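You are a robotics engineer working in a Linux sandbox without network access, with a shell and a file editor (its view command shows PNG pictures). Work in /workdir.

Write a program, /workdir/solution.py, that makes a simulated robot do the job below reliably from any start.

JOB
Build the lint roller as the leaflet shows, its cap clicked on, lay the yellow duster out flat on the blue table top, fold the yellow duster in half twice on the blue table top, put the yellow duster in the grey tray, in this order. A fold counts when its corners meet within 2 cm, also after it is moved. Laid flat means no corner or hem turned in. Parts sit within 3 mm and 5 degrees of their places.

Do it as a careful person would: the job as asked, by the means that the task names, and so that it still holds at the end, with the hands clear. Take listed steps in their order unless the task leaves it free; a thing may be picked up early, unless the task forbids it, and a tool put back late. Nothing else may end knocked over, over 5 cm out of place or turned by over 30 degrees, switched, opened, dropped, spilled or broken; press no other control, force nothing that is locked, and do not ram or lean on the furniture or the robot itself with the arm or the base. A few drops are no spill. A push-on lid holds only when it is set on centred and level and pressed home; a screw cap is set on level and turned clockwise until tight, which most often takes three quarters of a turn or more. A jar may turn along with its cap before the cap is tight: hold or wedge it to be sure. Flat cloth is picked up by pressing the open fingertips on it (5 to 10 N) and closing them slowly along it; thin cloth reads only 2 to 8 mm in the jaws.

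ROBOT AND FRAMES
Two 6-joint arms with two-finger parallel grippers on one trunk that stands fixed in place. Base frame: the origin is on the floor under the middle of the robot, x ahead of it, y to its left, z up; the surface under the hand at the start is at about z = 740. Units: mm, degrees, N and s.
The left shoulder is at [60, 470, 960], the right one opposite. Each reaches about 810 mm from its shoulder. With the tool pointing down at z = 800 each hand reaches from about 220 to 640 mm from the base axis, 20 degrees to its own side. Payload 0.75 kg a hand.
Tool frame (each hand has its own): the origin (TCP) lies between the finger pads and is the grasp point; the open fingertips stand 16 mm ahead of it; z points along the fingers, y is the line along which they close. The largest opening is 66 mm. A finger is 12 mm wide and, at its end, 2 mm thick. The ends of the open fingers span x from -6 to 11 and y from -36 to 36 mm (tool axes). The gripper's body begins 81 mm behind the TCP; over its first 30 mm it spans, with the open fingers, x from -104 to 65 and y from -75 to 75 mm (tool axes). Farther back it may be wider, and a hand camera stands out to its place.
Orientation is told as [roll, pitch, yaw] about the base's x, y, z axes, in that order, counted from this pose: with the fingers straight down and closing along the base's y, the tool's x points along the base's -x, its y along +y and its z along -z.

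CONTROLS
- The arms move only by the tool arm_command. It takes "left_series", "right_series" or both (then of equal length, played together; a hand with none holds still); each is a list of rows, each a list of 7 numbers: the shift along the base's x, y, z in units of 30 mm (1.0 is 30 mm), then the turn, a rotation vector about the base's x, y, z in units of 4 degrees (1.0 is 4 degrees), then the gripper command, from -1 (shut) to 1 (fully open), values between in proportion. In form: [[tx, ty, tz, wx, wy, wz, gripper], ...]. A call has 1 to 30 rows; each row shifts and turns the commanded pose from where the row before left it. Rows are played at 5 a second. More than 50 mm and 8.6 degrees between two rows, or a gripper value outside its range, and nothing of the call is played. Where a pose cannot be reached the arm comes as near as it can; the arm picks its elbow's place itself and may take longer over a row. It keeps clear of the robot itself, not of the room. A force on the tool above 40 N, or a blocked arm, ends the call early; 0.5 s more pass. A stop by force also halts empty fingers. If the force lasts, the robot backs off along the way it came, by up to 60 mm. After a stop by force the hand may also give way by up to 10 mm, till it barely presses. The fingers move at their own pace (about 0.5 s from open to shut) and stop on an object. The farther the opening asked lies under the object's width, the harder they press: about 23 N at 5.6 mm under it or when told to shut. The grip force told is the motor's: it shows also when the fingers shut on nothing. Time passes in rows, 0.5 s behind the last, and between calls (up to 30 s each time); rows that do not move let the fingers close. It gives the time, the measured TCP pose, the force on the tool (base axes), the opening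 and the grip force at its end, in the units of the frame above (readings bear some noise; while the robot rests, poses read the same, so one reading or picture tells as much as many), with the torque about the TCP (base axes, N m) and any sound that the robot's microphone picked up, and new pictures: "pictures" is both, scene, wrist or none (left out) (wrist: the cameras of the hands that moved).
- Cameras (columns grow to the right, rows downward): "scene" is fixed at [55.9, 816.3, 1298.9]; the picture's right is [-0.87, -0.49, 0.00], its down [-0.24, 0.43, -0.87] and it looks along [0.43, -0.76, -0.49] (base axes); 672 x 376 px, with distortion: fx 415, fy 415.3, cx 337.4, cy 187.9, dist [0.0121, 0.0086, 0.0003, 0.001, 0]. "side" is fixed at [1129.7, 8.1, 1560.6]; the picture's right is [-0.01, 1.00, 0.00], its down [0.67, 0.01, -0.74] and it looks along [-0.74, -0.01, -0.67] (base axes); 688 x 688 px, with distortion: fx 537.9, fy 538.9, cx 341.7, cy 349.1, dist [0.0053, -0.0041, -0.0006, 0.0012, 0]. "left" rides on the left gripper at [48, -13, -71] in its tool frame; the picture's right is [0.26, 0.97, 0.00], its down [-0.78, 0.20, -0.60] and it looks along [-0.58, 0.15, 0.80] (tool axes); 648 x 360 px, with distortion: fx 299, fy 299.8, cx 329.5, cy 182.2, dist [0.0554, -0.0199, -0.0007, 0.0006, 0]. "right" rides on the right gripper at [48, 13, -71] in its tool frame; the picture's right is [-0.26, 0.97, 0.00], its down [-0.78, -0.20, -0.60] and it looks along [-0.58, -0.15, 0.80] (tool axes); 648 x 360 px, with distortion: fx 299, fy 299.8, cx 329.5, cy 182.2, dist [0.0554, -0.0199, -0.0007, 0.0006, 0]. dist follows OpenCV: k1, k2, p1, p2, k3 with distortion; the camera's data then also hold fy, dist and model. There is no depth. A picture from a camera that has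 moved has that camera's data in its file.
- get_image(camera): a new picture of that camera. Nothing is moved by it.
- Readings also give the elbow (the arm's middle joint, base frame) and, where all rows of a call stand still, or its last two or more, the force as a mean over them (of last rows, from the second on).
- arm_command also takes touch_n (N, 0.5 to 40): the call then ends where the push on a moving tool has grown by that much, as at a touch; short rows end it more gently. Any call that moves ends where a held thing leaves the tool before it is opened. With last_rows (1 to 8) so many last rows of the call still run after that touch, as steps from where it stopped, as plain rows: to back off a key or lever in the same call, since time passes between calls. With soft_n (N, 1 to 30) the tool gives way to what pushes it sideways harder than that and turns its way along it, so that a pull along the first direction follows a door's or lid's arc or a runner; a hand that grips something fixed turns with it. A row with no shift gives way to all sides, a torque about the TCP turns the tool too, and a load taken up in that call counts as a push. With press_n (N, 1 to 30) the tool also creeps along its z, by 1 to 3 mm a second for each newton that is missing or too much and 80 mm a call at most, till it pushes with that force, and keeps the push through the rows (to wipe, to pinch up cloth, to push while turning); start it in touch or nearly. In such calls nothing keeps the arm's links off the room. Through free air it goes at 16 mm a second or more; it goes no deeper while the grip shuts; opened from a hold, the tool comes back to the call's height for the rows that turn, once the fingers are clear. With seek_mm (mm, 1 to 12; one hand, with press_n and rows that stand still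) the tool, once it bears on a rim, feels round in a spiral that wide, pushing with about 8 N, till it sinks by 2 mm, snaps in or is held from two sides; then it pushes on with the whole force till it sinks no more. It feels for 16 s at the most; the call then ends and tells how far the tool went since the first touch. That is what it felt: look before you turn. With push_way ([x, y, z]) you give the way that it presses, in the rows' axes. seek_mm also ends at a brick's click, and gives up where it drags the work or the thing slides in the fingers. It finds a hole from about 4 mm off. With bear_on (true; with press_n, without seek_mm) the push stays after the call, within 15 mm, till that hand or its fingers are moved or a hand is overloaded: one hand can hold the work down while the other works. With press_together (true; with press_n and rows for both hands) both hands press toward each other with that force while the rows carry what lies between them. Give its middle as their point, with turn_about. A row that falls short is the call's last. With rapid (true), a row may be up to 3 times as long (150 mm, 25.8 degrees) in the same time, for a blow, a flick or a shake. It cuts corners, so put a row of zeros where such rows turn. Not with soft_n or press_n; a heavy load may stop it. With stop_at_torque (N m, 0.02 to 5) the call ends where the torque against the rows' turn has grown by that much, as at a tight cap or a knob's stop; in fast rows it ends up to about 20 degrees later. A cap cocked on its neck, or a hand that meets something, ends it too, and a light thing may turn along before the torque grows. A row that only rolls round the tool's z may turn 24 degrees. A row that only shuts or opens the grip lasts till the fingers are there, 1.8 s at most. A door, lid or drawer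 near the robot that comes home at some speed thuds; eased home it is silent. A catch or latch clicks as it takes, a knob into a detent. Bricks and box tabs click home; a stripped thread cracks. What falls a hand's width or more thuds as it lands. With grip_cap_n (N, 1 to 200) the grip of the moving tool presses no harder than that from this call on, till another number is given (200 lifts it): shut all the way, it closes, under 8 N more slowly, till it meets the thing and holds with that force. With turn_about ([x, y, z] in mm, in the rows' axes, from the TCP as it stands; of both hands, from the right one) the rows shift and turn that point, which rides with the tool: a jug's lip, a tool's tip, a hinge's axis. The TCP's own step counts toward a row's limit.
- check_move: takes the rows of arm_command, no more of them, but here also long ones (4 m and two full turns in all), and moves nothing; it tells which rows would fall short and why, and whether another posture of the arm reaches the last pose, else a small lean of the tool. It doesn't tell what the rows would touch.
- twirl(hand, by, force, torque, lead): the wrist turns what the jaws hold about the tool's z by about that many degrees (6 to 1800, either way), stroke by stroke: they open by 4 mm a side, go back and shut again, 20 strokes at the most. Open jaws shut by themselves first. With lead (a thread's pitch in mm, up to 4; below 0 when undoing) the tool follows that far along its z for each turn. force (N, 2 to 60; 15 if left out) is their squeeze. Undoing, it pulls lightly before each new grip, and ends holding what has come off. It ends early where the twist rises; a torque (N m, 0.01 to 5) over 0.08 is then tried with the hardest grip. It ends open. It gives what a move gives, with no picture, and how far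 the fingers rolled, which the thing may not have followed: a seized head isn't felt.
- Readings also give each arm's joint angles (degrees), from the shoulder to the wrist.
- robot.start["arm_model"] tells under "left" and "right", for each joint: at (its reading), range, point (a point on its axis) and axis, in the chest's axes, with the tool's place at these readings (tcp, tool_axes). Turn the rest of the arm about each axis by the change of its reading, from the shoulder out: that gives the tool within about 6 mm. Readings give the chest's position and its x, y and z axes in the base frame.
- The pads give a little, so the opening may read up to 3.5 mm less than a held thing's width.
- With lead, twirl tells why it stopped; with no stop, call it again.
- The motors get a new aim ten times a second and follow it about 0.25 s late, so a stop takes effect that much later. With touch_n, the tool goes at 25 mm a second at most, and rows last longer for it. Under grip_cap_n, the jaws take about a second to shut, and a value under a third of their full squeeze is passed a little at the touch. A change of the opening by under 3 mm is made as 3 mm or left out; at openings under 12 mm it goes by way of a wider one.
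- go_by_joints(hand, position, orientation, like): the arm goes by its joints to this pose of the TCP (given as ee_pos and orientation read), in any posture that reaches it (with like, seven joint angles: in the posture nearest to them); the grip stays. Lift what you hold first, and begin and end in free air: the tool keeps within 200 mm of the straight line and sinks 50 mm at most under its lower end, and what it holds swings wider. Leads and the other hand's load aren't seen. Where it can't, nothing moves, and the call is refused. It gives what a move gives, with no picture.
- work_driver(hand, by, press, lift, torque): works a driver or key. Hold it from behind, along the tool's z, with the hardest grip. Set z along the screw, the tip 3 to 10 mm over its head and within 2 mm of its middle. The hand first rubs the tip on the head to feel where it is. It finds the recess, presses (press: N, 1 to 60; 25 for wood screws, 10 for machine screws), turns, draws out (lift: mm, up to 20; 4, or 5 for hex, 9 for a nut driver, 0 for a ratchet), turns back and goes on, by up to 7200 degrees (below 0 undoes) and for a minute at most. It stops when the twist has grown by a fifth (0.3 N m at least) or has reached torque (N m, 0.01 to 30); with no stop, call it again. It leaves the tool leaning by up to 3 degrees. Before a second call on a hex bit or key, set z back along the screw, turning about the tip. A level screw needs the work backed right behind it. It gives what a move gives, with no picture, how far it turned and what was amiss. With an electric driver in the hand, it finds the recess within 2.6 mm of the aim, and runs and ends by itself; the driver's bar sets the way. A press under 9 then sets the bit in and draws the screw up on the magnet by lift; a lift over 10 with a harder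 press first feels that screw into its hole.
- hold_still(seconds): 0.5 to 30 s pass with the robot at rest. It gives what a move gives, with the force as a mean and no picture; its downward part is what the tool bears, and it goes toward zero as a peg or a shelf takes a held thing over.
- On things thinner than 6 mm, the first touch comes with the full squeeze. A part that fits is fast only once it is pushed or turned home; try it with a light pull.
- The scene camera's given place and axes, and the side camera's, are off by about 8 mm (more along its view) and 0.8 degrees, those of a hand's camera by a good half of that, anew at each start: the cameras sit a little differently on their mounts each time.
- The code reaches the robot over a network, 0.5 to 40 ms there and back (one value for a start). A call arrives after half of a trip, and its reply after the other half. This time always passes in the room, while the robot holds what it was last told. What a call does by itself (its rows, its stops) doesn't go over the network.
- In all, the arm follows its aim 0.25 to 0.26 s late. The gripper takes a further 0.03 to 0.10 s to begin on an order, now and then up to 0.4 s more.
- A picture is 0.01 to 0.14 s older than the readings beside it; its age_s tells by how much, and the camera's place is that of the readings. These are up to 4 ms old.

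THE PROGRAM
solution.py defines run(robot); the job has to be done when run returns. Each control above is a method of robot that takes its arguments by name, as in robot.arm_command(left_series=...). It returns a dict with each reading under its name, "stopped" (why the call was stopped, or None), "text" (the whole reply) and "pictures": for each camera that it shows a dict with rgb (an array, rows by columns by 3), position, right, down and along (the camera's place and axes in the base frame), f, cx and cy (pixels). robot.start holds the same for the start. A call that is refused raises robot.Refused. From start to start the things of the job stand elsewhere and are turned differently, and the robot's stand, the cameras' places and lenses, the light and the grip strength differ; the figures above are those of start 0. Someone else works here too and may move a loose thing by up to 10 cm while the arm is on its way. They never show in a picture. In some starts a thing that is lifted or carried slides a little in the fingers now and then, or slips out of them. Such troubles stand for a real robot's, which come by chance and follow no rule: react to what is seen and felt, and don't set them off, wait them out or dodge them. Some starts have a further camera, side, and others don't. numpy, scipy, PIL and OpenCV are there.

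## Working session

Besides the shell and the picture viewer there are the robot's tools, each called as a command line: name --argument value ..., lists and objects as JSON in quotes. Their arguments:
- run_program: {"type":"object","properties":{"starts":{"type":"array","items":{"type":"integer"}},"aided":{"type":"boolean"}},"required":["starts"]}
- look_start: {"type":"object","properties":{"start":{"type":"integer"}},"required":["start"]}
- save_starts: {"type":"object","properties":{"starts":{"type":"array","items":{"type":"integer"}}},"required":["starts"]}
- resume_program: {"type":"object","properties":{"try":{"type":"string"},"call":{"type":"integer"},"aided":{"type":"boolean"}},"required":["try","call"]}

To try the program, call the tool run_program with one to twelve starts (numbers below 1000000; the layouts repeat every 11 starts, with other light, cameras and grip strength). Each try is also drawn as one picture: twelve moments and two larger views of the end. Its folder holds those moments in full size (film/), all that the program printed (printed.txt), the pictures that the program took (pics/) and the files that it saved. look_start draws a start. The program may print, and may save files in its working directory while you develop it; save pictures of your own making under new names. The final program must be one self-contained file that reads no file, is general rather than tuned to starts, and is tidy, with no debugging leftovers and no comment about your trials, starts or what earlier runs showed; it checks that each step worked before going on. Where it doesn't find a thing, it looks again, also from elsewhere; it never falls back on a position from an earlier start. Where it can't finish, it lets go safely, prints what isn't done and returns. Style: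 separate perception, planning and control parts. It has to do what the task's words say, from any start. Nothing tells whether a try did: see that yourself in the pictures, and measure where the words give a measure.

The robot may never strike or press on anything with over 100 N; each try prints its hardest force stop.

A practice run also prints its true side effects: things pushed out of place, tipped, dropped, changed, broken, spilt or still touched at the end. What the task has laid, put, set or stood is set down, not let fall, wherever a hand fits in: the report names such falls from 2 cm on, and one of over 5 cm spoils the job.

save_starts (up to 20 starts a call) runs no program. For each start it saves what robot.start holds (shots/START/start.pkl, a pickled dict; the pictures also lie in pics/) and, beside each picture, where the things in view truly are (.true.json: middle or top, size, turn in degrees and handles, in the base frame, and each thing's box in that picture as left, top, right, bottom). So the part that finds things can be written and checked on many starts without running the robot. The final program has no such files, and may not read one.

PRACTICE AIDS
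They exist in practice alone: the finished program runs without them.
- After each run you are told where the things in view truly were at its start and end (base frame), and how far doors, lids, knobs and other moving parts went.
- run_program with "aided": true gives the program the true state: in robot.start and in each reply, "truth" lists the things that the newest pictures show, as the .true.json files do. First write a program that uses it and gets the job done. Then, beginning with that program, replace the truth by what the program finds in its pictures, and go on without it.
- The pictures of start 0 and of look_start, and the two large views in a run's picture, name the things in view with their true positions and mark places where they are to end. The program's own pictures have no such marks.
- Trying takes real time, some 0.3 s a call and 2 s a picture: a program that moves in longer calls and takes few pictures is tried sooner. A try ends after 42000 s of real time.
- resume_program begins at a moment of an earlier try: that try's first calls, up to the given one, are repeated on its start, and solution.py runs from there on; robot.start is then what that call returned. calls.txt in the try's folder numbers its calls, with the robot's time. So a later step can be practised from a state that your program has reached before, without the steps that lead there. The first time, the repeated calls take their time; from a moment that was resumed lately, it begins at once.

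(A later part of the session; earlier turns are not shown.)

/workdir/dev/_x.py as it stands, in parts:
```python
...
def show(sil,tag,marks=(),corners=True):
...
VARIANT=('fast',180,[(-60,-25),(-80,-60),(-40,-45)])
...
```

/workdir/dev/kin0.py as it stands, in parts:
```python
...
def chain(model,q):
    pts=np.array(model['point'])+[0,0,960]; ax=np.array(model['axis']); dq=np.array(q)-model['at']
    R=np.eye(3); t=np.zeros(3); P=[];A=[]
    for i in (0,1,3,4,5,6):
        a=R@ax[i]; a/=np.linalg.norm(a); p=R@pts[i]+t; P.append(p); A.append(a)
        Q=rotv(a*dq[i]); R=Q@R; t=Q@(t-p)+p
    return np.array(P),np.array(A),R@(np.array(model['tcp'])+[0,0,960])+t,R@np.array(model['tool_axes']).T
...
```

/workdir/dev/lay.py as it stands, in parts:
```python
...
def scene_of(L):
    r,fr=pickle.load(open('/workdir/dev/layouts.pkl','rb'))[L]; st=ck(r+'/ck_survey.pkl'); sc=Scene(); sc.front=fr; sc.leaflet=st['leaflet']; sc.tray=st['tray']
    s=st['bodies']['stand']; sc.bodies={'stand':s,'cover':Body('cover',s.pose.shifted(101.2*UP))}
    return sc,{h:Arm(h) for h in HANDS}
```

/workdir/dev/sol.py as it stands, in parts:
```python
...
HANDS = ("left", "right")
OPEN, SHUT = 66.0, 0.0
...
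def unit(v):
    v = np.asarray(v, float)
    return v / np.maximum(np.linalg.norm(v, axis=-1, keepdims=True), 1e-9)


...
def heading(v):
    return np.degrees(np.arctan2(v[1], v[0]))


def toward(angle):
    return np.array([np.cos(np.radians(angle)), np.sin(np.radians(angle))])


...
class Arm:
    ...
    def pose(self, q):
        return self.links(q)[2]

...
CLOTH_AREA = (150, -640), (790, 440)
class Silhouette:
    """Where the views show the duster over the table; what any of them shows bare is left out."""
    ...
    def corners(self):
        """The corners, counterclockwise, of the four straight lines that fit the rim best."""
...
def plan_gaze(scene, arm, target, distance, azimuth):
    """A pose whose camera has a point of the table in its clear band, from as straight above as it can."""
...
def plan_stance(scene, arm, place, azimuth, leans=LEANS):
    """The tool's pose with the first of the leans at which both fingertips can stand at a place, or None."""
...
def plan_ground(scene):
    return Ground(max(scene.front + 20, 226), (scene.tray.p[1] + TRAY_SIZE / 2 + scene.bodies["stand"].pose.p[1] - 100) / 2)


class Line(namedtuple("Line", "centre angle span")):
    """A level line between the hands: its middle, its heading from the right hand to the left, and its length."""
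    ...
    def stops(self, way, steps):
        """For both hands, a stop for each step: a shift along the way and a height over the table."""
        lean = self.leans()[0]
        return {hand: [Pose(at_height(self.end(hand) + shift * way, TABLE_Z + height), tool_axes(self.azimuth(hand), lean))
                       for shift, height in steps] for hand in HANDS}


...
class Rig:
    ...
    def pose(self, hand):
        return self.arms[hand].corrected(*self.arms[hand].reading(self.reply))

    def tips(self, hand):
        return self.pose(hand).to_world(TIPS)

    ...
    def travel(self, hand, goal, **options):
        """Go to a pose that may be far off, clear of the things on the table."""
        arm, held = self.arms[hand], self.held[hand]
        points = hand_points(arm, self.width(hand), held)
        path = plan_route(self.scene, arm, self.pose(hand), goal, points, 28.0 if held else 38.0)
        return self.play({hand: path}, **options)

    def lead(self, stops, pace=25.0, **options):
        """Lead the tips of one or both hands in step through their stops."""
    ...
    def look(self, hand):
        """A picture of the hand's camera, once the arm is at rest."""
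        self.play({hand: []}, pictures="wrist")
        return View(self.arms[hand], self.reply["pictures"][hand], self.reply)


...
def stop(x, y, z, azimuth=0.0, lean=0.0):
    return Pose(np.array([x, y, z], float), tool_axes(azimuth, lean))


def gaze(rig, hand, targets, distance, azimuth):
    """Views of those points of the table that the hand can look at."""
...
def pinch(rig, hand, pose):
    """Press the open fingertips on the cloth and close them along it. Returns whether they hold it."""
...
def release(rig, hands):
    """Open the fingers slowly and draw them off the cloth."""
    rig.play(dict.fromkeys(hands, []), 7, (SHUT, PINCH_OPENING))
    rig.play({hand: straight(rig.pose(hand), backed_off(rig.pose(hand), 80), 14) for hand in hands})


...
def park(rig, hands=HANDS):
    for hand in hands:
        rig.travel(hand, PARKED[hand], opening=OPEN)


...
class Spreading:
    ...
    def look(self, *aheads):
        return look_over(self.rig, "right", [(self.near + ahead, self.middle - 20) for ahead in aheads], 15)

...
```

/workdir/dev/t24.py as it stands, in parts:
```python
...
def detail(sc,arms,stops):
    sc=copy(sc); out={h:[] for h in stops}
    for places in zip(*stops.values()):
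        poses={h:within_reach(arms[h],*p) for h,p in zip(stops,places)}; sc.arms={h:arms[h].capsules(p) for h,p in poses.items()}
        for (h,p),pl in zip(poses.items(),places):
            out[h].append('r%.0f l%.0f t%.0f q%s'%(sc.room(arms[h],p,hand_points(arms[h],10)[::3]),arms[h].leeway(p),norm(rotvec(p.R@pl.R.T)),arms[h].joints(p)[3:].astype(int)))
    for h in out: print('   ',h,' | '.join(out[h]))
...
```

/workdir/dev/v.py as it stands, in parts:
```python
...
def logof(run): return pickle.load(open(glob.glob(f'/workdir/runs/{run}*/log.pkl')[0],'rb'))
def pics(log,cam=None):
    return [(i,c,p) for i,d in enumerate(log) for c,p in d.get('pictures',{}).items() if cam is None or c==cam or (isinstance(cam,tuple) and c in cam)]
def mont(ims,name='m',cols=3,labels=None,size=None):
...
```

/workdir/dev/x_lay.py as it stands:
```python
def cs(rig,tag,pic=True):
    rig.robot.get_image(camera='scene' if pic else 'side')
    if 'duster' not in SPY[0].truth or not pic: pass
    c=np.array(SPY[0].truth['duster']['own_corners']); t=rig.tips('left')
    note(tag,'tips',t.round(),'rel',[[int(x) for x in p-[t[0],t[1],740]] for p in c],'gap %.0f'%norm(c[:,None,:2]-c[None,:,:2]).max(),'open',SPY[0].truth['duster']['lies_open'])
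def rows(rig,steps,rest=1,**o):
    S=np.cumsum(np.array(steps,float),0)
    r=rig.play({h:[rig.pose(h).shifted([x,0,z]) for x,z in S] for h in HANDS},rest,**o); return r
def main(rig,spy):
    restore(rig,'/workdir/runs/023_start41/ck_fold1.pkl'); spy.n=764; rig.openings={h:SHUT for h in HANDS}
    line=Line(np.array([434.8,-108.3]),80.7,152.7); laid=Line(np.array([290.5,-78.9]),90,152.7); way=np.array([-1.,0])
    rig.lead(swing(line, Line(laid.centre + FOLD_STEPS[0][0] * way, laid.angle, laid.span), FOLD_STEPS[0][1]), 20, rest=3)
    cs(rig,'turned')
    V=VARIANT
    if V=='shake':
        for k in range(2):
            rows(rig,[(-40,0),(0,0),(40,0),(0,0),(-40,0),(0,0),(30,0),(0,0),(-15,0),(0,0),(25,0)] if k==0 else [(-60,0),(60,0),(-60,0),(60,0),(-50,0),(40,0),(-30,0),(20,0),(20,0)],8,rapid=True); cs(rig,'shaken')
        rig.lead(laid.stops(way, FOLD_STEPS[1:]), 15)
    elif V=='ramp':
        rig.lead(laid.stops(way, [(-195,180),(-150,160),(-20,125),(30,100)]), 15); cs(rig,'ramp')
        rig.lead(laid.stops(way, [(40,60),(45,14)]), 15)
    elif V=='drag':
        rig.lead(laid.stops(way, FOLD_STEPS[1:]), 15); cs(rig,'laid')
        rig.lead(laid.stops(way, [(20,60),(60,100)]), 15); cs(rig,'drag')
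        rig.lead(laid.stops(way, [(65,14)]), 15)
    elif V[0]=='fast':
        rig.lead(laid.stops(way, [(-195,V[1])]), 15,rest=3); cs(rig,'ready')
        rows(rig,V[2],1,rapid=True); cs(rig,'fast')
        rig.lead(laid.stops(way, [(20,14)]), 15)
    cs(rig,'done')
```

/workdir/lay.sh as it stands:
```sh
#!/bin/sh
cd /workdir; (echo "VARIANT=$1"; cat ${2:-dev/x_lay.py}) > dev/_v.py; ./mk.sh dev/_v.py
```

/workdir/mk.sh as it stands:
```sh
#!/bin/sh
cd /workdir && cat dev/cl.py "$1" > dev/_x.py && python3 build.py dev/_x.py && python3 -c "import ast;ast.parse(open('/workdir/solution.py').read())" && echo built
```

View /workdir/view/m.png

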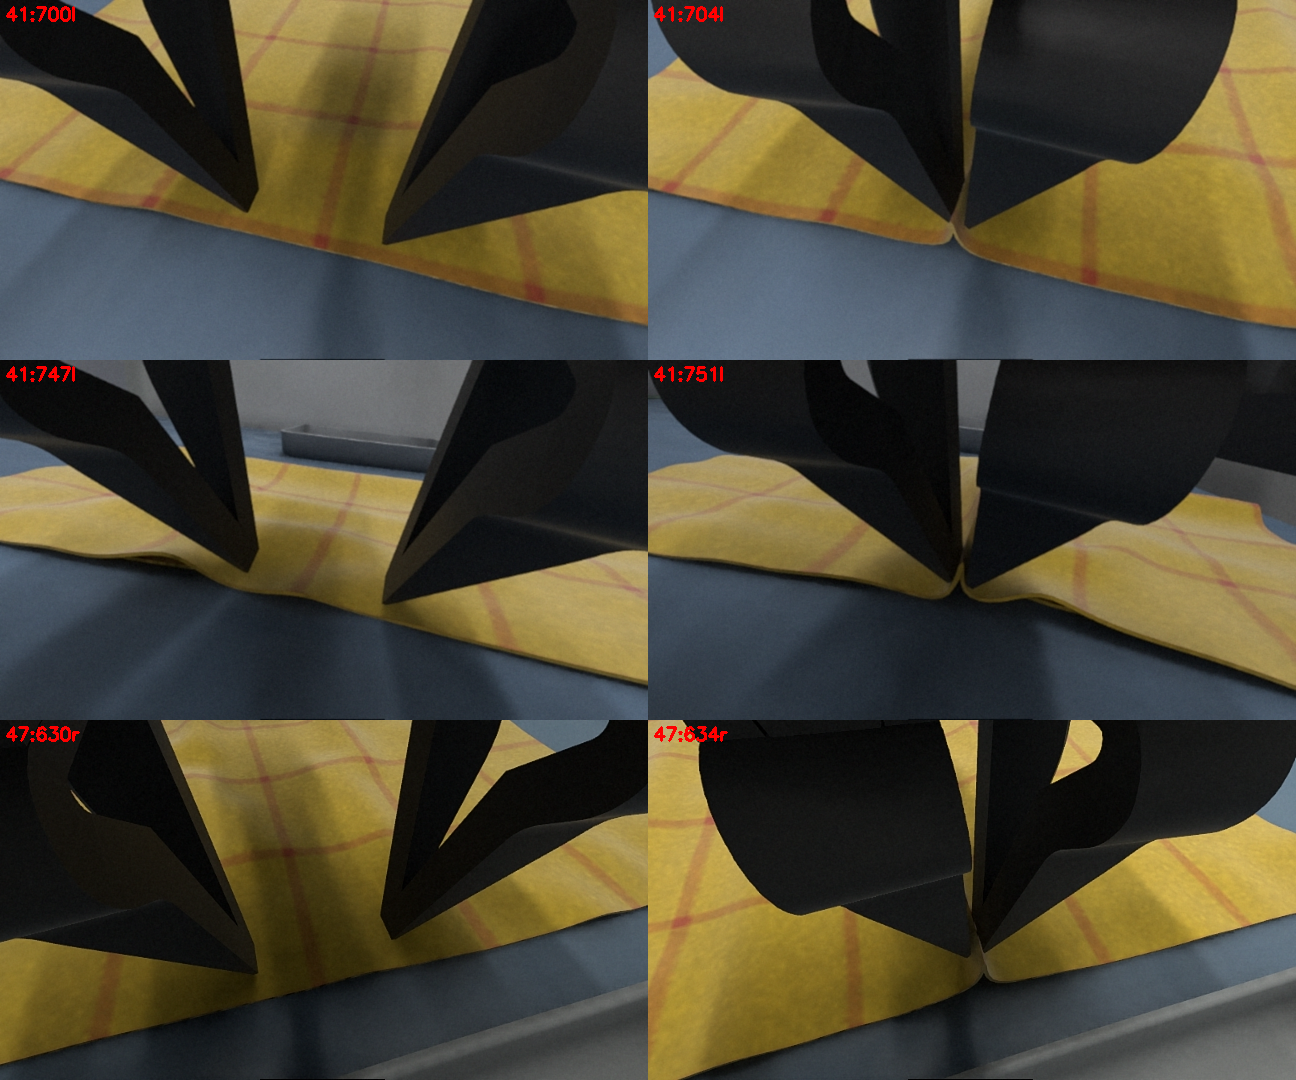

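```bash
cd /workdir; for s in 46 47 51; do echo == $s; sed -n '/checkpoint flat/,$p' runs/023_start$s/out.txt | grep -E "crease|lifted|turned|folded|FOLD" | cut -c1-260 | sed 's/np.float64//g'; done; cat src/b_vision.py | sed -n 1,135p
```

```text
== 46
[1563] t=2436 rt=6491 crease Line(centre=array([441.2, -68.8]), angle=(88.733732706361), span=(327.82835497881996)) (Line(centre=array([ 436. , -176.8]), angle=180, span=(327.82835497881996)), array([-0., -1.]))
[1585] t=2481 rt=6583 lifted [[458, -241, 772], [449, -241, 772], [427, 113, 769], [472, 97, 780]] open 0.12 top 946.0 
[1587] t=2486 rt=6600 turned [[610, 44, 774], [606, 41, 768], [252, 12, 780], [268, 50, 794]] open 0.13 top 957.0 
[1589] t=2490 rt=6613 folded [[610, -14, 744], [608, -14, 741], [250, -36, 741], [265, -30, 759]] open 0.48 top 774.0 
[1601] t=2516 rt=6636 FOLD sides [350.5 174.8 367.  173.4] faults [14.3  6. ] [[610, -14, 744], [608, -14, 741], [252, -29, 741], [267, -24, 758]] open 0.5 top 758.0 
[1611] t=2537 rt=6649 crease Line(centre=array([435.8, -98.7]), angle=(90.48602410936064), span=(148.1511299284451)) (Line(centre=array([330.5, -71.3]), angle=90, span=(148.1511299284451)), array([-1.,  0.]))
[1633] t=2583 rt=6807 lifted [[468, -20, 775], [464, -23, 766], [448, -17, 764], [419, -23, 779]] open 0.08 top 946.0 
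[1635] t=2585 rt=6818 turned [[565, 24, 792], [557, 20, 781], [540, 24, 777], [513, 11, 793]] open 0.07 top 960.0 
[1637] t=2590 rt=6844 folded [[484, 11, 744], [487, 11, 741], [485, 14, 741], [439, 9, 741]] open 0.25 top 768.0 
[1648] t=2614 rt=6866 FOLD sides [177.  184.8 183.7 174.6] faults [9.9 6.9] [[483, 12, 744], [487, 11, 742], [485, 14, 742], [439, 9, 741]] open 0.26 top 767.0 
== 47
[612] t=911 rt=2343 crease Line(centre=array([400.4, -67.8]), angle=(89.04856664648082), span=(330.3340926537232)) (Line(centre=array([ 419. , -157.7]), angle=165, span=(330.3340926537232)), array([-0.3, -1. ]))
[636] t=960 rt=2529 lifted [[403, 116, 767], [399, -242, 771], [416, -242, 774], [405, 105, 772]] open 0.12 top 947.0 
[638] t=965 rt=2559 turned [[295, 73, 779], [644, -4, 765], [648, 11, 774], [306, 74, 784]] open 0.12 top 956.0 
[640] t=970 rt=2591 folded [[294, 43, 741], [641, -47, 742], [641, -45, 744], [300, 48, 741]] open 0.49 top 776.0 
[651] t=994 rt=2616 FOLD sides [355.3 170.7 358.3 177.2] faults [7.2 7.4] [[295, 44, 742], [641, -47, 742], [641, -46, 744], [300, 49, 741]] open 0.5 top 756.0 
== 51
[1092] t=1681 rt=4515 crease Line(centre=array([ 403.8, -168.5]), angle=(90.07333751143788), span=(332.0891208904167)) (Line(centre=array([396. , -45.8]), angle=180, span=(332.0891208904167)), array([0., 1.]))
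[1115] t=1727 rt=4633 lifted [[399, 4, 758], [421, -342, 781], [425, -350, 775], [425, -1, 763]] open 0.12 top 948.0 
[1117] t=1732 rt=4651 turned [[216, -252, 782], [562, -224, 777], [572, -216, 772], [224, -239, 777]] open 0.12 top 950.0 
[1119] t=1737 rt=4670 folded [[214, -200, 741], [563, -197, 741], [571, -152, 741], [218, -141, 741]] open 0.49 top 766.0 
[1131] t=1762 rt=4694 FOLD sides [357.4 169.2 357.7 172.9] faults [8.4 4.6] [[214, -199, 741], [558, -197, 741], [569, -155, 741], [218, -140, 741]] open 0.49 top 758.0 


# ======================================================================================
# Perception: pictures, outlines and calibration
# ======================================================================================

def soft(value, low, high):
    """A ramp from 0 at low to 1 at high."""
    return np.clip((value - low) / (high - low), 0, 1).astype(np.float32)


def crispness(image):
    """How strong the edges come out in a picture for its sharpness and brightness; 1 is usual."""
    grey, near = image.mean(2), np.ones((7, 7), np.uint8)
    slope = np.hypot(*np.gradient(grey))
    contrast = cv2.morphologyEx(grey, cv2.MORPH_GRADIENT, near)
    on_edges = (contrast > 35) & (slope >= 0.9 * cv2.dilate(slope, near))
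    if on_edges.sum() < 50:
        return 1.0
    return float(np.clip(np.median(slope[on_edges] / contrast[on_edges]) * np.median(grey[grey > 75]) / 58, 0.55, 1.0))


class View:
    """A picture of a hand's camera, with the arm's readings at that moment."""

    def __init__(self, arm, picture, reply):
        self.arm = arm
        self.q, self.told = arm.reading(reply)
        self.opening = reply[arm.hand + "_grip_width"]
        self.play = np.zeros(6)
        self.rgb = np.asarray(picture["rgb"])
        self.smooth = cv2.GaussianBlur(self.rgb.astype(np.float32), (0, 0), 0.6)
        self.matrix = np.array([[picture["f"], 0, picture["cx"]],
                                [0, picture.get("fy", picture["f"]), picture["cy"]], [0, 0, 1.0]])
        self.distortion = np.array(picture.get("dist", np.zeros(5)), float)
        self.crispness = crispness(self.smooth)
        self.refresh()

    def refresh(self):
        """Take the arm's newest calibration over."""
        self.tool = self.arm.corrected(self.q, self.told, self.play)
        self.camera = self.tool @ self.arm.mount
        self.free = np.zeros(self.rgb.shape[:2], bool)
        self.free[4:-3, 3:-3] = True
        self.mask_fingers(self.tool, self.opening)

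    def mask(self, blocks):
        """Leave out the pixels that convex blocks cover."""
        mask = np.zeros(self.free.shape, np.uint8)
        for block in blocks:
            ahead = block[self.camera.to_local(block)[:, 2] > 5]
            if len(ahead) >= 3:
                corners = np.clip(self.project(ahead), -4e3, 4e3)
                cv2.fillConvexPoly(mask, cv2.convexHull(corners.astype(np.int32)), 1)
        self.free &= cv2.dilate(mask, np.ones((7, 7), np.uint8)) == 0

    def mask_fingers(self, tool, opening):
        self.mask([tool.to_world(block) for block in finger_blocks(opening)])

    def project(self, points, camera=None):
        local = (camera or self.camera).to_local(points)
        depth = np.maximum(local[..., 2], 1e-2)
        x, y = local[..., 0] / depth, local[..., 1] / depth
        k1, k2, p1, p2, k3 = self.distortion
        r2 = np.minimum(x * x + y * y, 1.8)
        gain = 1 + r2 * (k1 + r2 * (k2 + r2 * k3))
        xy = np.clip(x * y, -1, 1)
        u = x * gain + 2 * p1 * xy + p2 * (r2 + 2 * np.minimum(x * x, 2))
        v = y * gain + 2 * p2 * xy + p1 * (r2 + 2 * np.minimum(y * y, 2))
        return np.stack([u, v], -1) * np.diag(self.matrix)[:2] + self.matrix[:2, 2]

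    def rays(self, pixels):
        flat = cv2.undistortPoints(np.asarray(pixels, float).reshape(-1, 1, 2), self.matrix, self.distortion)
        return unit(np.column_stack([flat.reshape(-1, 2), np.ones(len(flat))]) @ self.camera.R.T)

    def on_level(self, pixels, z):
        """Where the pixels' rays meet the level z."""
        rays = self.rays(pixels)
        return self.camera.p + rays * ((z - self.camera.p[2]) / np.minimum(rays[:, 2], -0.05))[:, None]

    def sample(self, image, pixels):
        """The image's values at the pixels (rows by columns by 2), zero outside."""
        pixels = np.clip(pixels, -50, 2000).astype(np.float32)
        return cv2.remap(image, pixels[..., 0], pixels[..., 1], cv2.INTER_LINEAR)

    def shows(self, pixels):
        column, row = np.clip(np.round(pixels), 0, np.array(self.free.shape[::-1]) - 1).astype(int).T
        return self.free[row, column].T

    @property
    def colours(self):
        """How well each pixel fits each of the colours of the job, from 0 to 1."""
        if not hasattr(self, "_colours"):
            red, green, blue = np.moveaxis(np.log(self.smooth + 8), 2, 0)
            light, cool = (red + green + blue) / 3, blue - red
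            table = self.free & (cool > 0.15) & (blue > green + 0.05) & (light > 3.9)
            if table.sum() > 2000:
                light, cool = light - np.median(light[table]), cool - np.median(cool[table])
            else:
                light, cool = light - 4.85, cool - 0.4
            plain = soft(np.abs(red - green), 0.3, 0.2) * soft(np.abs(blue - green), 0.4, 0.25)
            self._colours = {
                "table": soft(cool, -0.28, -0.16) * soft(blue - green, 0.0, 0.06) * soft(light, -0.95, -0.7),
                "dark": soft(light, -0.24, -0.48),
                "grey": plain * soft(cool, -0.08, -0.2) * soft(light, -0.5, -0.25),
                "white": plain * soft(cool, -0.15, -0.28) * soft(light, -0.05, 0.2),
                "teal": soft(green - red, 0.35, 0.55) * soft(blue - green, 0.2, 0.08),
                "orange": soft(red - green, 0.22, 0.34) * soft(green - blue, 0.2, 0.35) * soft(light, -1.1, -0.7),
                "yellow": soft(red + green - 2 * blue, 0.35, 0.85) * soft(light, -2.0, -1.6),
                "lit": soft(light, -0.75, -0.55),
            }
        return self._colours

    def edges(self, pixels, normals, reach, plain):
        """The best edge along each normal: its pixel, and its strength from 0 to 1.

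        Where plain is set, the surface behind the normal is even, so the first edge from there counts most.
        """
        steps = np.arange(-reach - 1, reach + 1.01, 0.5)
        line = pixels[:, None] + steps[None, :, None] * normals[:, None]
        along = (normals[:, ::-1] * [-1, 1])[:, None]
        profile = sum(self.sample(self.smooth, line + k * along) for k in (-1, 0, 1)) / 3
        slope = norm(profile[:, 2:] - profile[:, :-2])
        before, here, after = slope[:, :-2], slope[:, 1:-1], slope[:, 2:]
        merit = np.sqrt(here) * (here >= before) * (here >= after) * np.exp(-0.78 * (steps[2:-2] / reach) ** 2)
        passed = np.maximum.accumulate(np.pad(slope, ((0, 0), (4, 0)))[:, :merit.shape[1]], 1)
        best = np.arange(len(pixels)), (merit / (1 + plain[:, None] * (passed / 15) ** 2)).argmax(1)
        a, b, c = before[best], here[best], after[best]
        offset = steps[2:-2][best[1]] + 0.5 * np.clip(0.5 * (a - c) / np.minimum(a - 2 * b + c, -1e-6), -1, 1)
        return pixels + offset[:, None] * normals, soft(b / self.crispness, 4, 16) * (merit[best] > 0)


# Model points (in the frame of their owner) and the edges that were found for them.
Match = namedtuple("Match", "points pixels normals weights")
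```

```bash
cd /workdir; python3 - <<'EOF'
s=open('dev/x_lay.py').read()
s=s[:s.index("    V=VARIANT")]+'''    V=VARIANT
    def spoil():
        rig.lead(laid.stops(way, [(-160,175),(-165,155),(-195,138),(-110,60),(-60,14)]), 25); cs(rig,'spoilt',0)
        rig.lead(laid.stops(way, [(-110,70),(-195,200)]), 25,rest=3); cs(rig,'hangs')
    spoil()
    for v in V:
        if v=='ramp':
            rig.lead(laid.stops(way, [(-205,182),(-60,140),(60,30),(62,14)]), 15)
        elif v=='quick':
            rig.lead(laid.stops(way, [(-205,182)]), 15,rest=2)
            rows(rig,[(-45,-12),(-47,-14),(-47,-16),(-38,-32),(-35,-35),(-30,-30),(-18,-18),(-5,-11)],1)
        else:
            rig.lead(laid.stops(way, [v[0]]), 15,rest=4)
            rows(rig,v[1],1,rapid=True); cs(rig,'fast',0)
            rig.lead(laid.stops(way, [(50,14)]), 15)
        cs(rig,'DONE '+str(v)[:12])
        if v is not V[-1]: rig.lead(laid.stops(way, [(-60,100),(-195,200)]), 25,rest=3); cs(rig,'hangs',0)
'''
open('dev/x_lay.py','w').write(s)
EOF
./lay.sh "['ramp','quick',((-205,185),[(-90,-20),(-100,-70),(-40,-45)]),((-130,200),[(75,0),(0,0),(-110,-25),(-100,-90),(-30,-40)])]"
```

```text
built
```

resume_program --try "023_start41" --call 764 --aided true

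```text
start 41: the program ran to its end; ended at 1158 s after 12 calls; force stops 0; side effects: lr duster is still touched; picture: runs/028_start41/film.png
truly, at the start (base frame, mm): roller drum middle [483.0, 105.0, 784.0], turned 107.0 degrees; bearing ring middle [421.0, 382.0, 746.0], turned 118.0 degrees; fresh lint roll middle [259.0, 358.0, 790.0], turned 22.0 degrees; roller cover middle [397.0, 261.0, 802.0], turned -131.0 degrees; roller end cap middle [394.0, 124.0, 749.0], turned -100.0 degrees; yellow duster middle [448.0, -138.0, 758.0], its own corners [[474.0, -24.0, 763.0], [438.0, -124.0, 741.0], [386.0, -263.0, 741.0], [515.0, -126.0, 773.0]], 18% lying open; blue table top top [560.0, -95.0, 740.0], turned -90.0 degrees; tray top [390.0, -440.0, 744.0], turned -90.0 degrees; lint roller handle middle [490.0, 175.0, 849.0], turned -90.0 degrees
truly, at the end (base frame, mm): roller cover middle [490.0, 174.0, 903.0], turned -165.0 degrees; yellow duster middle [498.0, -77.0, 837.0], its own corners [[501.0, 5.0, 751.0], [519.0, 1.0, 759.0], [523.0, 3.0, 763.0], [471.0, 9.0, 763.0]], 6% lying open; blue table top top [560.0, -95.0, 740.0], turned -90.0 degrees; tray top [390.0, -440.0, 744.0], turned -90.0 degrees; lint roller handle middle [490.0, 175.0, 849.0], turned -90.0 degrees; leaflet middle [778.0, 169.0, 873.0], turned -87.0 degrees; grey tray middle [390.0, -440.0, 755.0], turned -90.0 degrees
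```

```bash
cd /workdir; cat $(ls -d runs/*/ | tail -1)out.txt; python3 - <<'EOF'
import sys,glob; sys.path.insert(0,'dev')
from v import *
log=logof(sorted(glob.glob('runs/*'))[-1][5:]); P=[(log[i]['n'],p) for i,c,p in pics(log,'scene')][-6:]
mont([np.asarray(p['rgb'])[110:290,260:500] for n,p in P],cols=3,size=(480,360),labels=[n for n,p in P])
EOF
```

```text
[766] t=1141 rt=8 turned tips [490.  -1. 949.] rel [[-3, 2, 39], [27, 4, 46], [35, 1, 50], [-25, 8, 51]] gap 61 open 0.07
[768] t=1144 rt=20 spoilt tips [340.   4. 761.] rel [[81, 1, 2], [86, 0, 4], [121, 0, 1], [69, 12, 1]] gap 54 open 0.19
[770] t=1148 rt=31 hangs tips [492.  -1. 942.] rel [[2, 6, 33], [31, 4, 45], [37, 6, 48], [-18, 16, 46]] gap 57 open 0.07
[772] t=1153 rt=49 DONE ramp tips [226.   1. 767.] rel [[152, 4, 2], [154, 5, 8], [151, 6, 18], [136, 15, 1]] gap 21 open 0.24
[774] t=1157 rt=72 hangs tips [487.   0. 934.] rel [[4, 1, 25], [22, -1, 32], [26, 0, 36], [-20, 6, 35]] gap 47 open 0.06
Traceback (most recent call last):
  File "solution.py", line 2025, in run
    try: main(rig,spy)
         ~~~~^^^^^^^^^
  File "solution.py", line 2077, in main
    rows(rig,[(-45,-12),(-47,-14),(-47,-16),(-38,-32),(-35,-35),(-30,-30),(-18,-18),(-5,-11)],1)
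    ~~~~^^^^^^^^^^^^^^^^^^^^^^^^^^^^^^^^^^^^^^^^^^^^^^^^^^^^^^^^^^^^^^^^^^^^^^^^^^^^^^^^^^^^^^^^
  File "solution.py", line 2061, in rows
    r=rig.play({h:[rig.pose(h).shifted([x,0,z]) for x,z in S] for h in HANDS},rest,**o); return r
  File "solution.py", line 1286, in play
    self.reply = self.robot.arm_command(**series, **options)
                 ~~~~~~~~~~~~~~~~~~~~~~^^^^^^^^^^^^^^^^^^^^^
  File "solution.py", line 2001, in call
    r=getattr(s.r,name)(**kw); s.n+=1; s.keep(name,kw,r); return r
Refused: row 1 steps farther than a row can; nothing moved
```

View /workdir/view/m.png

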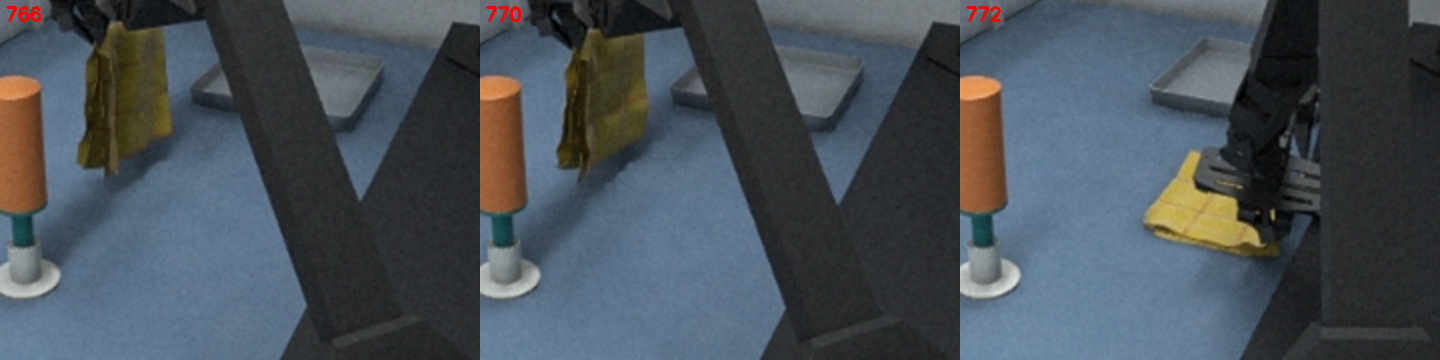

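```bash
cd /workdir; cat dev/lay.py; cat dev/t24.py | head -40
```

```text
from v import *; import sol,time
from sol import *
def scene_of(L):
    r,fr=pickle.load(open('/workdir/dev/layouts.pkl','rb'))[L]; st=ck(r+'/ck_survey.pkl'); sc=Scene(); sc.front=fr; sc.leaflet=st['leaflet']; sc.tray=st['tray']
    s=st['bodies']['stand']; sc.bodies={'stand':s,'cover':Body('cover',s.pose.shifted(101.2*UP))}
    return sc,{h:Arm(h) for h in HANDS}
from lay import *
def detail(sc,arms,stops):
    sc=copy(sc); out={h:[] for h in stops}
    for places in zip(*stops.values()):
        poses={h:within_reach(arms[h],*p) for h,p in zip(stops,places)}; sc.arms={h:arms[h].capsules(p) for h,p in poses.items()}
        for (h,p),pl in zip(poses.items(),places):
            out[h].append('r%.0f l%.0f t%.0f q%s'%(sc.room(arms[h],p,hand_points(arms[h],10)[::3]),arms[h].leeway(p),norm(rotvec(p.R@pl.R.T)),arms[h].joints(p)[3:].astype(int)))
    for h in out: print('   ',h,' | '.join(out[h]))
if __name__=='__main__':
  sc,arms=scene_of(0); g=plan_ground(sc)
  for turn,side,c in [(45,1,(400,-60)),(45,-1,(400,-60)),(-45,1,(400,-60)),(-45,-1,(400,-60)),(75,1,(410,-70)),(75,-1,(410,-70)),(90,1,(410,-70))]:
    way=toward(turn+90+90*side); l=Line(np.array(c)+65*way,90+turn,326); print(turn,way,l.centre); detail(sc,arms,l.stops(way,FOLD_STEPS[1:]))
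  for way in (toward(0),toward(180)):
    l=Line(np.array([400,-60])+65*way,90,151); print(way); detail(sc,arms,l.stops(way,FOLD_STEPS[1:]))
```

```bash
cd /workdir; cat > dev/t33.py <<'EOF'
import sys; sys.path.insert(0,'dev')
from t24 import *
for L in (0,1,6,7):
    sc,arms=scene_of(L); g=plan_ground(sc); print('L',L,g,sc.tray.p,heading(sc.tray.R[:,0]),sc.bodies['stand'].pose.p)
    for turn in (90,75,60,-90,-60):
        way=toward(turn-90) if False else None
        way=toward(turn+180) if turn>0 else toward(turn)
        c=np.array([sc.tray.p[0],sc.tray.p[1]+160]); l=Line(c,90+turn,152); print(' turn',turn,way.round(2))
        detail(sc,arms,l.stops(way,[(-280,185),(-130,140),(0,14)]))
EOF
python3 dev/t33.py
```

```text
L 0 Ground(near=226, middle=np.float64(-67.92148915009365)) [ 386. -386.  770.] 0.0 [487.6 225.2 740. ]
 turn 90 [-0. -1.]
    left r58 l44 t0 q[-32  62  84] | r37 l14 t4 q[-30  74  82] | r-42 l-11 t55 q[-90  36 162]
    right r58 l14 t49 q[  30   64 -154] | r36 l15 t18 q[  19   93 -147] | r12 l7 t0 q[  12   93 -156]
 turn 75 [-0.3 -1. ]
    left r75 l32 t0 q[-27  49  58] | r40 l19 t0 q[-27  64  64] | r2 l-4 t32 q[-62  34 114]
    right r73 l15 t53 q[  38   57 -153] | r39 l15 t16 q[  23   91 -138] | r0 l13 t0 q[  17   85 -148]
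 turn 60 [-0.5 -0.9]
    left r73 l28 t0 q[-13  45  26] | r51 l21 t0 q[-20  54  43] | r24 l-1 t16 q[-39  36  72]
    right r92 l14 t54 q[  43   54 -150] | r51 l15 t11 q[  26   91 -128] | r-12 l18 t0 q[  22   76 -141]
 turn -90 [ 0. -1.]
    left r25 l20 t28 q[  21   86 -147] | r60 l9 t55 q[  35   55 -159] | r29 l-17 t55 q[  37   56 -153]
    right r26 l24 t0 q[-29  77  79] | r65 l34 t0 q[-36  52  90] | r12 l8 t0 q[-75  26 129]
 turn -60 [ 0.5 -0.9]
    left r67 l35 t0 q[  29   84 -108] | r71 l13 t23 q[  35   70 -115] | r17 l-22 t55 q[  56   47 -143]
    right r67 l34 t0 q[-31  51  72] | r63 l13 t0 q[-36  31  67] | r-12 l-35 t0 q[-154   14  165]
L 1 Ground(near=np.float64(260.0), middle=np.float64(-18.121826422117948)) [ 434. -338.  770.] 0.0 [535.5 276.8 740. ]
 turn 90 [-0. -1.]
    left r57 l38 t0 q[-32  56  77] | r28 l20 t0 q[-29  70  77] | r7 l-4 t35 q[-62  39 125]
    right r54 l-11 t55 q[  29   71 -149] | r27 l14 t37 q[  22   75 -154] | r11 l3 t13 q[  14   87 -156]
 turn 75 [-0.3 -1. ]
    left r75 l27 t0 q[-24  45  49] | r41 l25 t0 q[-26  56  60] | r30 l-1 t18 q[-42  41  86]
    right r73 l-11 t55 q[  33   68 -143] | r39 l14 t35 q[  27   73 -146] | r-0 l2 t6 q[  18   91 -145]
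 turn 60 [-0.5 -0.9]
    left r76 l26 t0 q[-8 43 15] | r52 l26 t0 q[-18  48  36] | r31 l1 t6 q[-27  44  54]
    right r93 l-11 t55 q[  38   64 -138] | r50 l14 t31 q[  30   73 -137] | r-12 l6 t0 q[  22   87 -134]
 turn -90 [ 0. -1.]
    left r48 l15 t31 q[  19   86 -153] | r50 l6 t55 q[  32   55 -162] | r29 l-17 t55 q[  34   57 -155]
    right r50 l17 t12 q[-32  68  82] | r55 l38 t0 q[-33  55  82] | r12 l10 t0 q[-62  28 111]
 turn -60 [ 0.5 -0.9]
    left r67 l32 t0 q[  27   88 -114] | r64 l13 t22 q[  33   74 -119] | r21 l-21 t55 q[  53   48 -145]
    right r67 l35 t0 q[-28  53  63] | r64 l14 t0 q[-31  32  58] | r-12 l-10 t0 q[-124    7  135]
L 6 Ground(near=226, middle=np.float64(-70.03755188305543)) [ 350. -390.  770.] 0.0 [449.  224.9 740. ]
 turn 90 [-0. -1.]
    left r50 l46 t0 q[-32  64  88] | r50 l14 t3 q[-30  77  84] | r-38 l-9 t55 q[-90  37 166]
    right r48 l18 t41 q[  28   71 -147] | r50 l15 t8 q[  19  100 -142] | r12 l11 t0 q[  13   85 -157]
 turn 75 [-0.3 -1. ]
    left r67 l33 t0 q[-29  50  64] | r55 l21 t0 q[-28  64  68] | r-12 l-4 t30 q[-57  37 111]
    right r64 l17 t44 q[  34   66 -145] | r55 l15 t6 q[  22   99 -133] | r0 l18 t0 q[  18   78 -149]
 turn 60 [-0.5 -0.9]
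    left r75 l26 t0 q[-16  44  32] | r66 l24 t0 q[-22  53  48] | r-0 l-1 t14 q[-37  40  73]
    right r76 l16 t44 q[  38   63 -139] | r66 l14 t1 q[  25   99 -122] | r-12 l24 t0 q[  23   70 -143]
 turn -90 [ 0. -1.]
    left r31 l20 t21 q[  22   92 -142] | r67 l12 t50 q[  35   58 -155] | r29 l-18 t55 q[  39   55 -152]
    right r31 l27 t0 q[-30  76  83] | r69 l35 t0 q[-36  53  95] | r-12 l10 t0 q[-75  27 136]
 turn -60 [ 0.5 -0.9]
    left r67 l39 t0 q[  29   80 -106] | r69 l13 t17 q[  34   74 -109] | r15 l-22 t55 q[  58   46 -143]
    right r67 l36 t0 q[-32  53  77] | r43 l16 t0 q[-39  33  75] | r-12 l-30 t0 q[-150   18  167]
L 7 Ground(near=226, middle=np.float64(-171.5635619091495)) [ 390. -490.  770.] 0.0 [494.1 121.9 740. ]
 turn 90 [-0. -1.]
    left r26 l25 t0 q[-29  76  79] | r55 l8 t38 q[-52  46 115] | r-27 l-23 t55 q[-68  39 136]
    right r25 l20 t30 q[  22   85 -148] | r115 l12 t2 q[  14  109 -150] | r12 l1 t0 q[   7   87 -166]
 turn 75 [-0.3 -1. ]
    left r42 l27 t0 q[-25  64  57] | r71 l9 t27 q[-43  44  87] | r-49 l-25 t55 q[-80  32 134]
    right r40 l19 t36 q[  26   77 -145] | r110 l14 t3 q[  18  105 -141] | r0 l9 t0 q[  12   83 -159]
 turn 60 [-0.5 -0.9]
    left r58 l19 t1 q[-14  61  30] | r102 l9 t22 q[-33  37  61] | r-46 l-28 t55 q[-96  25 135]
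    right r56 l17 t39 q[  31   71 -141] | r108 l14 t1 q[  22  104 -132] | r-12 l16 t0 q[  17   76 -152]
 turn -90 [ 0. -1.]
    left r19 l14 t49 q[  30   64 -154] | r66 l-11 t55 q[  33   65 -147] | r29 l-17 t55 q[  38   55 -151]
    right r59 l45 t0 q[-32  62  83] | r73 l25 t0 q[-39  42  88] | r12 l4 t0 q[-114   22  155]
 turn -60 [ 0.5 -0.9]
    left r66 l18 t6 q[ 30  87 -99] | r67 l6 t55 q[  63   44 -148] | r15 l-21 t55 q[  57   45 -140]
    right r66 l28 t0 q[-33  46  74] | r63 l7 t0 q[-31  25  51] | r-12 l-40 t0 q[ 159   20 -173]
```

```bash
cd /workdir; python3 - <<'EOF'
s=open('dev/x_lay.py').read()
s=s[:s.index("    V=VARIANT")]+'''    V=VARIANT
    rig.lead(laid.stops(way, [(-225,182),(-90,140),(30,30),(32,14)]), 15)
    release(rig,HANDS); park(rig,['left'])
    C=Silhouette(gaze(rig,'right',[np.array([330.+a,-80]) for a in (-70,70)],400,15),*CLOTH_AREA,2.0); show(C,'over')
    c=C.corners(); cs(rig,'LAID '+str(c.round().tolist()))
    nr,fr=c[np.argmin(c[:,0]+c[:,1])],c[np.argmax(c[:,0]-c[:,1])]; T=rig.scene.tray.p; h='right'; arm=rig.arms[h]
    e=unit(fr-nr); inw=e[::-1]*[-1,1]
    if V[0]=='edge':
        az=heading(inw)+V[1]; p=(nr+fr)/2+V[2]*inw
        pinch(rig,h,plan_stance(rig.scene,arm,p,az)); cs(rig,'pinched')
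        az0=90+V[1]; H=740+V[3]; ye=T[1]-90+15
        rig.lead({h:[stop(p[0],p[1]-10,H,az),stop(T[0],T[1]+125,H,az0)]},15); cs(rig,'atrim')
        rig.lead({h:[stop(T[0],ye+V[3]*.4-15,H,az0),stop(T[0],ye-8,765,az0),stop(T[0],ye-5,756,az0)]},12); cs(rig,'in')
    else:
        d=unit(e+inw); az=heading(d); p=nr+V[2]*d
        pinch(rig,h,plan_stance(rig.scene,arm,p,az)); cs(rig,'pinched')
        rig.lead({h:[stop(*x) for x in V[1]]},15); cs(rig,'in')
    release(rig,[h]); cs(rig,'END')
    rig.travel(h,plan_gaze(rig.scene,arm,T[:2]+[40,0],380,0),opening=OPEN); rig.look(h)
'''
s=s.replace("    cs(rig,'turned')\n","")
s=s.replace("t=rig.tips('left')","t=np.zeros(3)")
open('dev/x_carry.py','w').write(s)
EOF
cat > dev/t34.py <<'EOF'
import sys,glob; sys.path.insert(0,'/workdir/dev')
from v import *
ims=[]
for r in sorted(glob.glob('/workdir/runs/*'))[-int(sys.argv[1]):]:
    log=logof(r.split('/')[-1]); P=[p for i,c,p in pics(log,'scene')][-3:]; W=[(log[i]['tag'],p) for i,c,p in pics(log,'right')]
    ims+=[np.asarray([p for t,p in W if 'pinch' in t][-1]['rgb'])[::-1,::-1][:,84:564]]+[np.asarray(p['rgb'])[120:240,340:500] for p in P[:2]]+[np.asarray(W[-1][1]['rgb'])[::-1,::-1][:,84:564]]
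mont(ims,cols=4,size=(400,300))
EOF
./lay.sh "('edge',0,18,55)" dev/x_carry.py
```

```text
built
```

resume_program --try "023_start41" --call 764 --aided true

```text
start 41: the program ran to its end; ended at 1197 s after 31 calls; force stops 0; side effects: none; picture: runs/029_start41/film.png
truly, at the start (base frame, mm): roller drum middle [483.0, 105.0, 784.0], turned 107.0 degrees; bearing ring middle [421.0, 382.0, 746.0], turned 118.0 degrees; fresh lint roll middle [259.0, 358.0, 790.0], turned 22.0 degrees; roller cover middle [397.0, 261.0, 802.0], turned -131.0 degrees; roller end cap middle [394.0, 124.0, 749.0], turned -100.0 degrees; yellow duster middle [448.0, -138.0, 758.0], its own corners [[474.0, -24.0, 763.0], [438.0, -124.0, 741.0], [386.0, -263.0, 741.0], [515.0, -126.0, 773.0]], 18% lying open; blue table top top [560.0, -95.0, 740.0], turned -90.0 degrees; tray top [390.0, -440.0, 744.0], turned -90.0 degrees; lint roller handle middle [490.0, 175.0, 849.0], turned -90.0 degrees
truly, at the end (base frame, mm): roller cover middle [490.0, 174.0, 903.0], turned -165.0 degrees; yellow duster middle [388.0, -401.0, 753.0], its own corners [[356.0, -257.0, 741.0], [471.0, -368.0, 757.0], [469.0, -370.0, 760.0], [346.0, -274.0, 741.0]], 33% lying open; blue table top top [560.0, -95.0, 740.0], turned -90.0 degrees; tray top [390.0, -440.0, 744.0], turned -90.0 degrees; grey tray middle [390.0, -440.0, 755.0], turned -90.0 degrees; lint roller handle middle [490.0, 175.0, 849.0], turned -90.0 degrees
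```

```bash
cd /workdir; cat $(ls -d runs/*/ | tail -1)out.txt | cut -c1-260; ./lay.sh "('edge',-90,8,75)" dev/x_carry.py
```

```text
[774] t=1164 rt=44 LAID [[239.0, -167.0], [419.0, -156.0], [407.0, 23.0], [225.0, 15.0]] tips [0. 0. 0.] rel [[403, 10, 1], [405, 15, 6], [406, 16, 12], [371, 12, 1]] gap 35 open 0.26
[785] t=1180 rt=98 pinch right [ 327.6 -143.2] az 94 lean 0 [-1.9 -1.2  5.3] F 8.9 roll -0.2 slide 0.0 w 2.6
[786] t=1180 rt=99 pinched tips [0. 0. 0.] rel [[404, 8, 1], [408, 7, 6], [409, 4, 14], [372, 10, 1]] gap 37 open 0.25
[788] t=1184 rt=110 atrim tips [0. 0. 0.] rel [[378, -80, 2], [441, -158, 8], [443, -162, 13], [352, -98, 1]] gap 111 open 0.29
[790] t=1189 rt=127 in tips [0. 0. 0.] rel [[356, -257, 1], [472, -368, 17], [470, -370, 20], [346, -274, 1]] gap 161 open 0.32
[793] t=1193 rt=136 END tips [0. 0. 0.] rel [[356, -257, 1], [471, -368, 17], [469, -370, 20], [346, -274, 1]] gap 160 open 0.33
built
```

resume_program --try "023_start41" --call 764 --aided true

```text
start 41: the program ran to its end; ended at 1199 s after 31 calls; force stops 0; side effects: none; picture: runs/030_start41/film.png
truly, at the start (base frame, mm): roller drum middle [483.0, 105.0, 784.0], turned 107.0 degrees; bearing ring middle [421.0, 382.0, 746.0], turned 118.0 degrees; fresh lint roll middle [259.0, 358.0, 790.0], turned 22.0 degrees; roller cover middle [397.0, 261.0, 802.0], turned -131.0 degrees; roller end cap middle [394.0, 124.0, 749.0], turned -100.0 degrees; yellow duster middle [448.0, -138.0, 758.0], its own corners [[474.0, -24.0, 763.0], [438.0, -124.0, 741.0], [386.0, -263.0, 741.0], [515.0, -126.0, 773.0]], 18% lying open; blue table top top [560.0, -95.0, 740.0], turned -90.0 degrees; tray top [390.0, -440.0, 744.0], turned -90.0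 degrees; lint roller handle middle [490.0, 175.0, 849.0], turned -90.0 degrees
truly, at the end (base frame, mm): roller cover middle [490.0, 174.0, 903.0], turned -165.0 degrees; yellow duster middle [392.0, -406.0, 752.0], its own corners [[379.0, -267.0, 741.0], [475.0, -367.0, 760.0], [475.0, -375.0, 766.0], [358.0, -294.0, 741.0]], 32% lying open; blue table top top [560.0, -95.0, 740.0], turned -90.0 degrees; tray top [390.0, -440.0, 744.0], turned -90.0 degrees; grey tray middle [390.0, -440.0, 755.0], turned -90.0 degrees; lint roller handle middle [490.0, 175.0, 849.0], turned -90.0 degrees
```

```bash
cd /workdir; cat $(ls -d runs/*/ | tail -1)out.txt | cut -c1-260; python3 dev/t34.py 2
```

```text
[774] t=1164 rt=41 LAID [[238.0, -166.0], [419.0, -153.0], [407.0, 21.0], [225.0, 17.0]] tips [0. 0. 0.] rel [[402, 9, 7], [404, 15, 14], [405, 14, 21], [361, 8, 1]] gap 44 open 0.26
[785] t=1184 rt=94 pinch right [ 327.9 -151.8] az 4 lean 0 [1.4 1.8 4.8] F 10.3 roll 0.7 slide 4.3 w 1.9
[786] t=1184 rt=94 pinched tips [0. 0. 0.] rel [[404, 2, 6], [406, 5, 11], [407, -1, 18], [362, 1, 1]] gap 45 open 0.25
[788] t=1188 rt=105 atrim tips [0. 0. 0.] rel [[372, -83, 7], [451, -170, 8], [452, -175, 13], [343, -112, 1]] gap 126 open 0.29
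[790] t=1192 rt=123 in tips [0. 0. 0.] rel [[379, -267, 1], [475, -368, 20], [475, -375, 26], [358, -294, 1]] gap 144 open 0.32
[793] t=1197 rt=134 END tips [0. 0. 0.] rel [[379, -267, 1], [475, -367, 20], [475, -375, 26], [358, -294, 1]] gap 144 open 0.32
```

View /workdir/view/m.png

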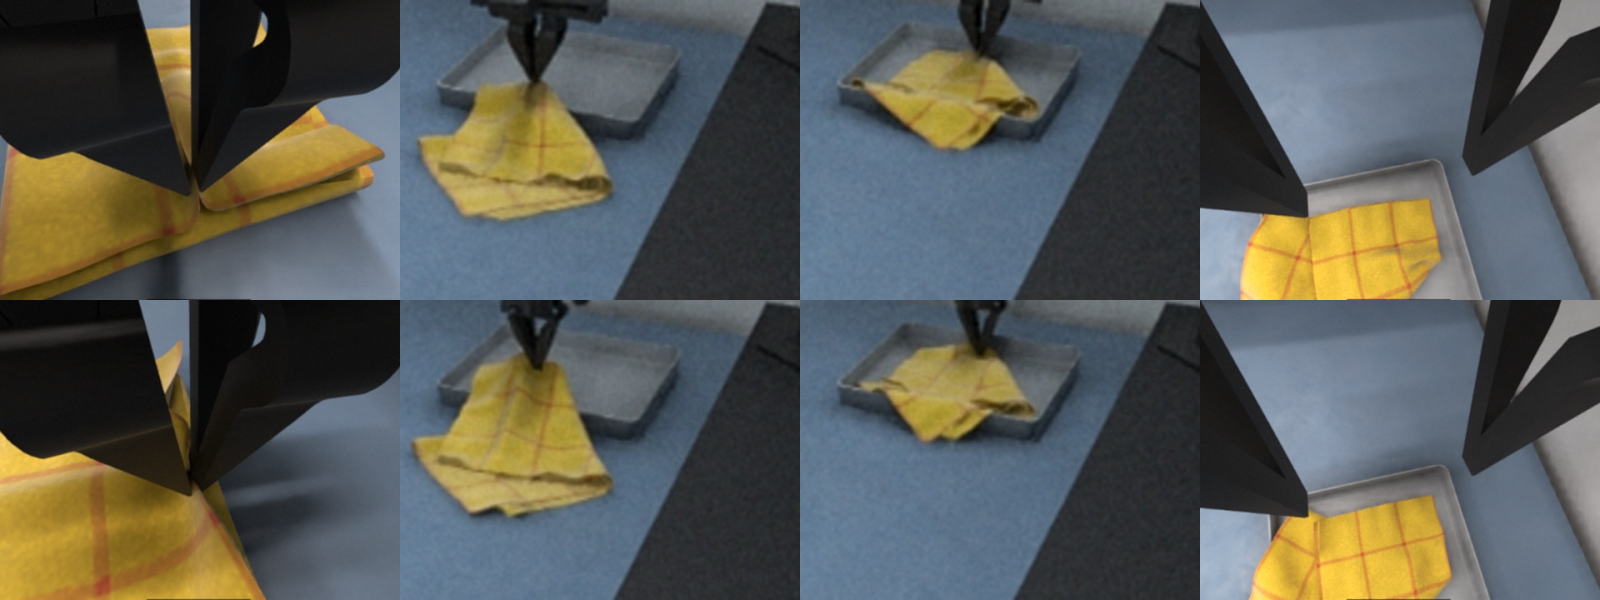

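```bash
cd /workdir; python3 - <<'EOF'
s=open('dev/x_lay.py').read()
s=s[:s.index("    V=VARIANT")]+'''    for a,b in [(-225,182),(-200,174),(-180,168),(-160,162),(-140,156),(-120,150),(-100,144),(-70,122),(30,14)]:
        rig.lead(laid.stops(way, [(a,b)]), 15); cs(rig,'at')
    release(rig,HANDS)
    for h in HANDS: rig.look(h)
'''
open('dev/x_step.py','w').write(s)
EOF
./lay.sh "0" dev/x_step.py
```

```text
built
```

resume_program --try "023_start41" --call 764 --aided true

```text
start 41: the program ran to its end; ended at 1159 s after 24 calls; force stops 0; side effects: none; picture: runs/031_start41/film.png
truly, at the start (base frame, mm): roller drum middle [483.0, 105.0, 784.0], turned 107.0 degrees; bearing ring middle [421.0, 382.0, 746.0], turned 118.0 degrees; fresh lint roll middle [259.0, 358.0, 790.0], turned 22.0 degrees; roller cover middle [397.0, 261.0, 802.0], turned -131.0 degrees; roller end cap middle [394.0, 124.0, 749.0], turned -100.0 degrees; yellow duster middle [448.0, -138.0, 758.0], its own corners [[474.0, -24.0, 763.0], [438.0, -124.0, 741.0], [386.0, -263.0, 741.0], [515.0, -126.0, 773.0]], 18% lying open; blue table top top [560.0, -95.0, 740.0], turned -90.0 degrees; tray top [390.0, -440.0, 744.0], turned -90.0 degrees; lint roller handle middle [490.0, 175.0, 849.0], turned -90.0 degrees
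truly, at the end (base frame, mm): roller cover middle [490.0, 174.0, 903.0], turned -165.0 degrees; yellow duster middle [334.0, -76.0, 745.0], its own corners [[415.0, 1.0, 741.0], [420.0, 8.0, 746.0], [421.0, 8.0, 753.0], [397.0, 16.0, 741.0]], 26% lying open; blue table top top [560.0, -95.0, 740.0], turned -90.0 degrees; tray top [390.0, -440.0, 744.0], turned -90.0 degrees; lint roller handle middle [490.0, 175.0, 849.0], turned -90.0 degrees; grey tray middle [390.0, -440.0, 755.0], turned -90.0 degrees
```

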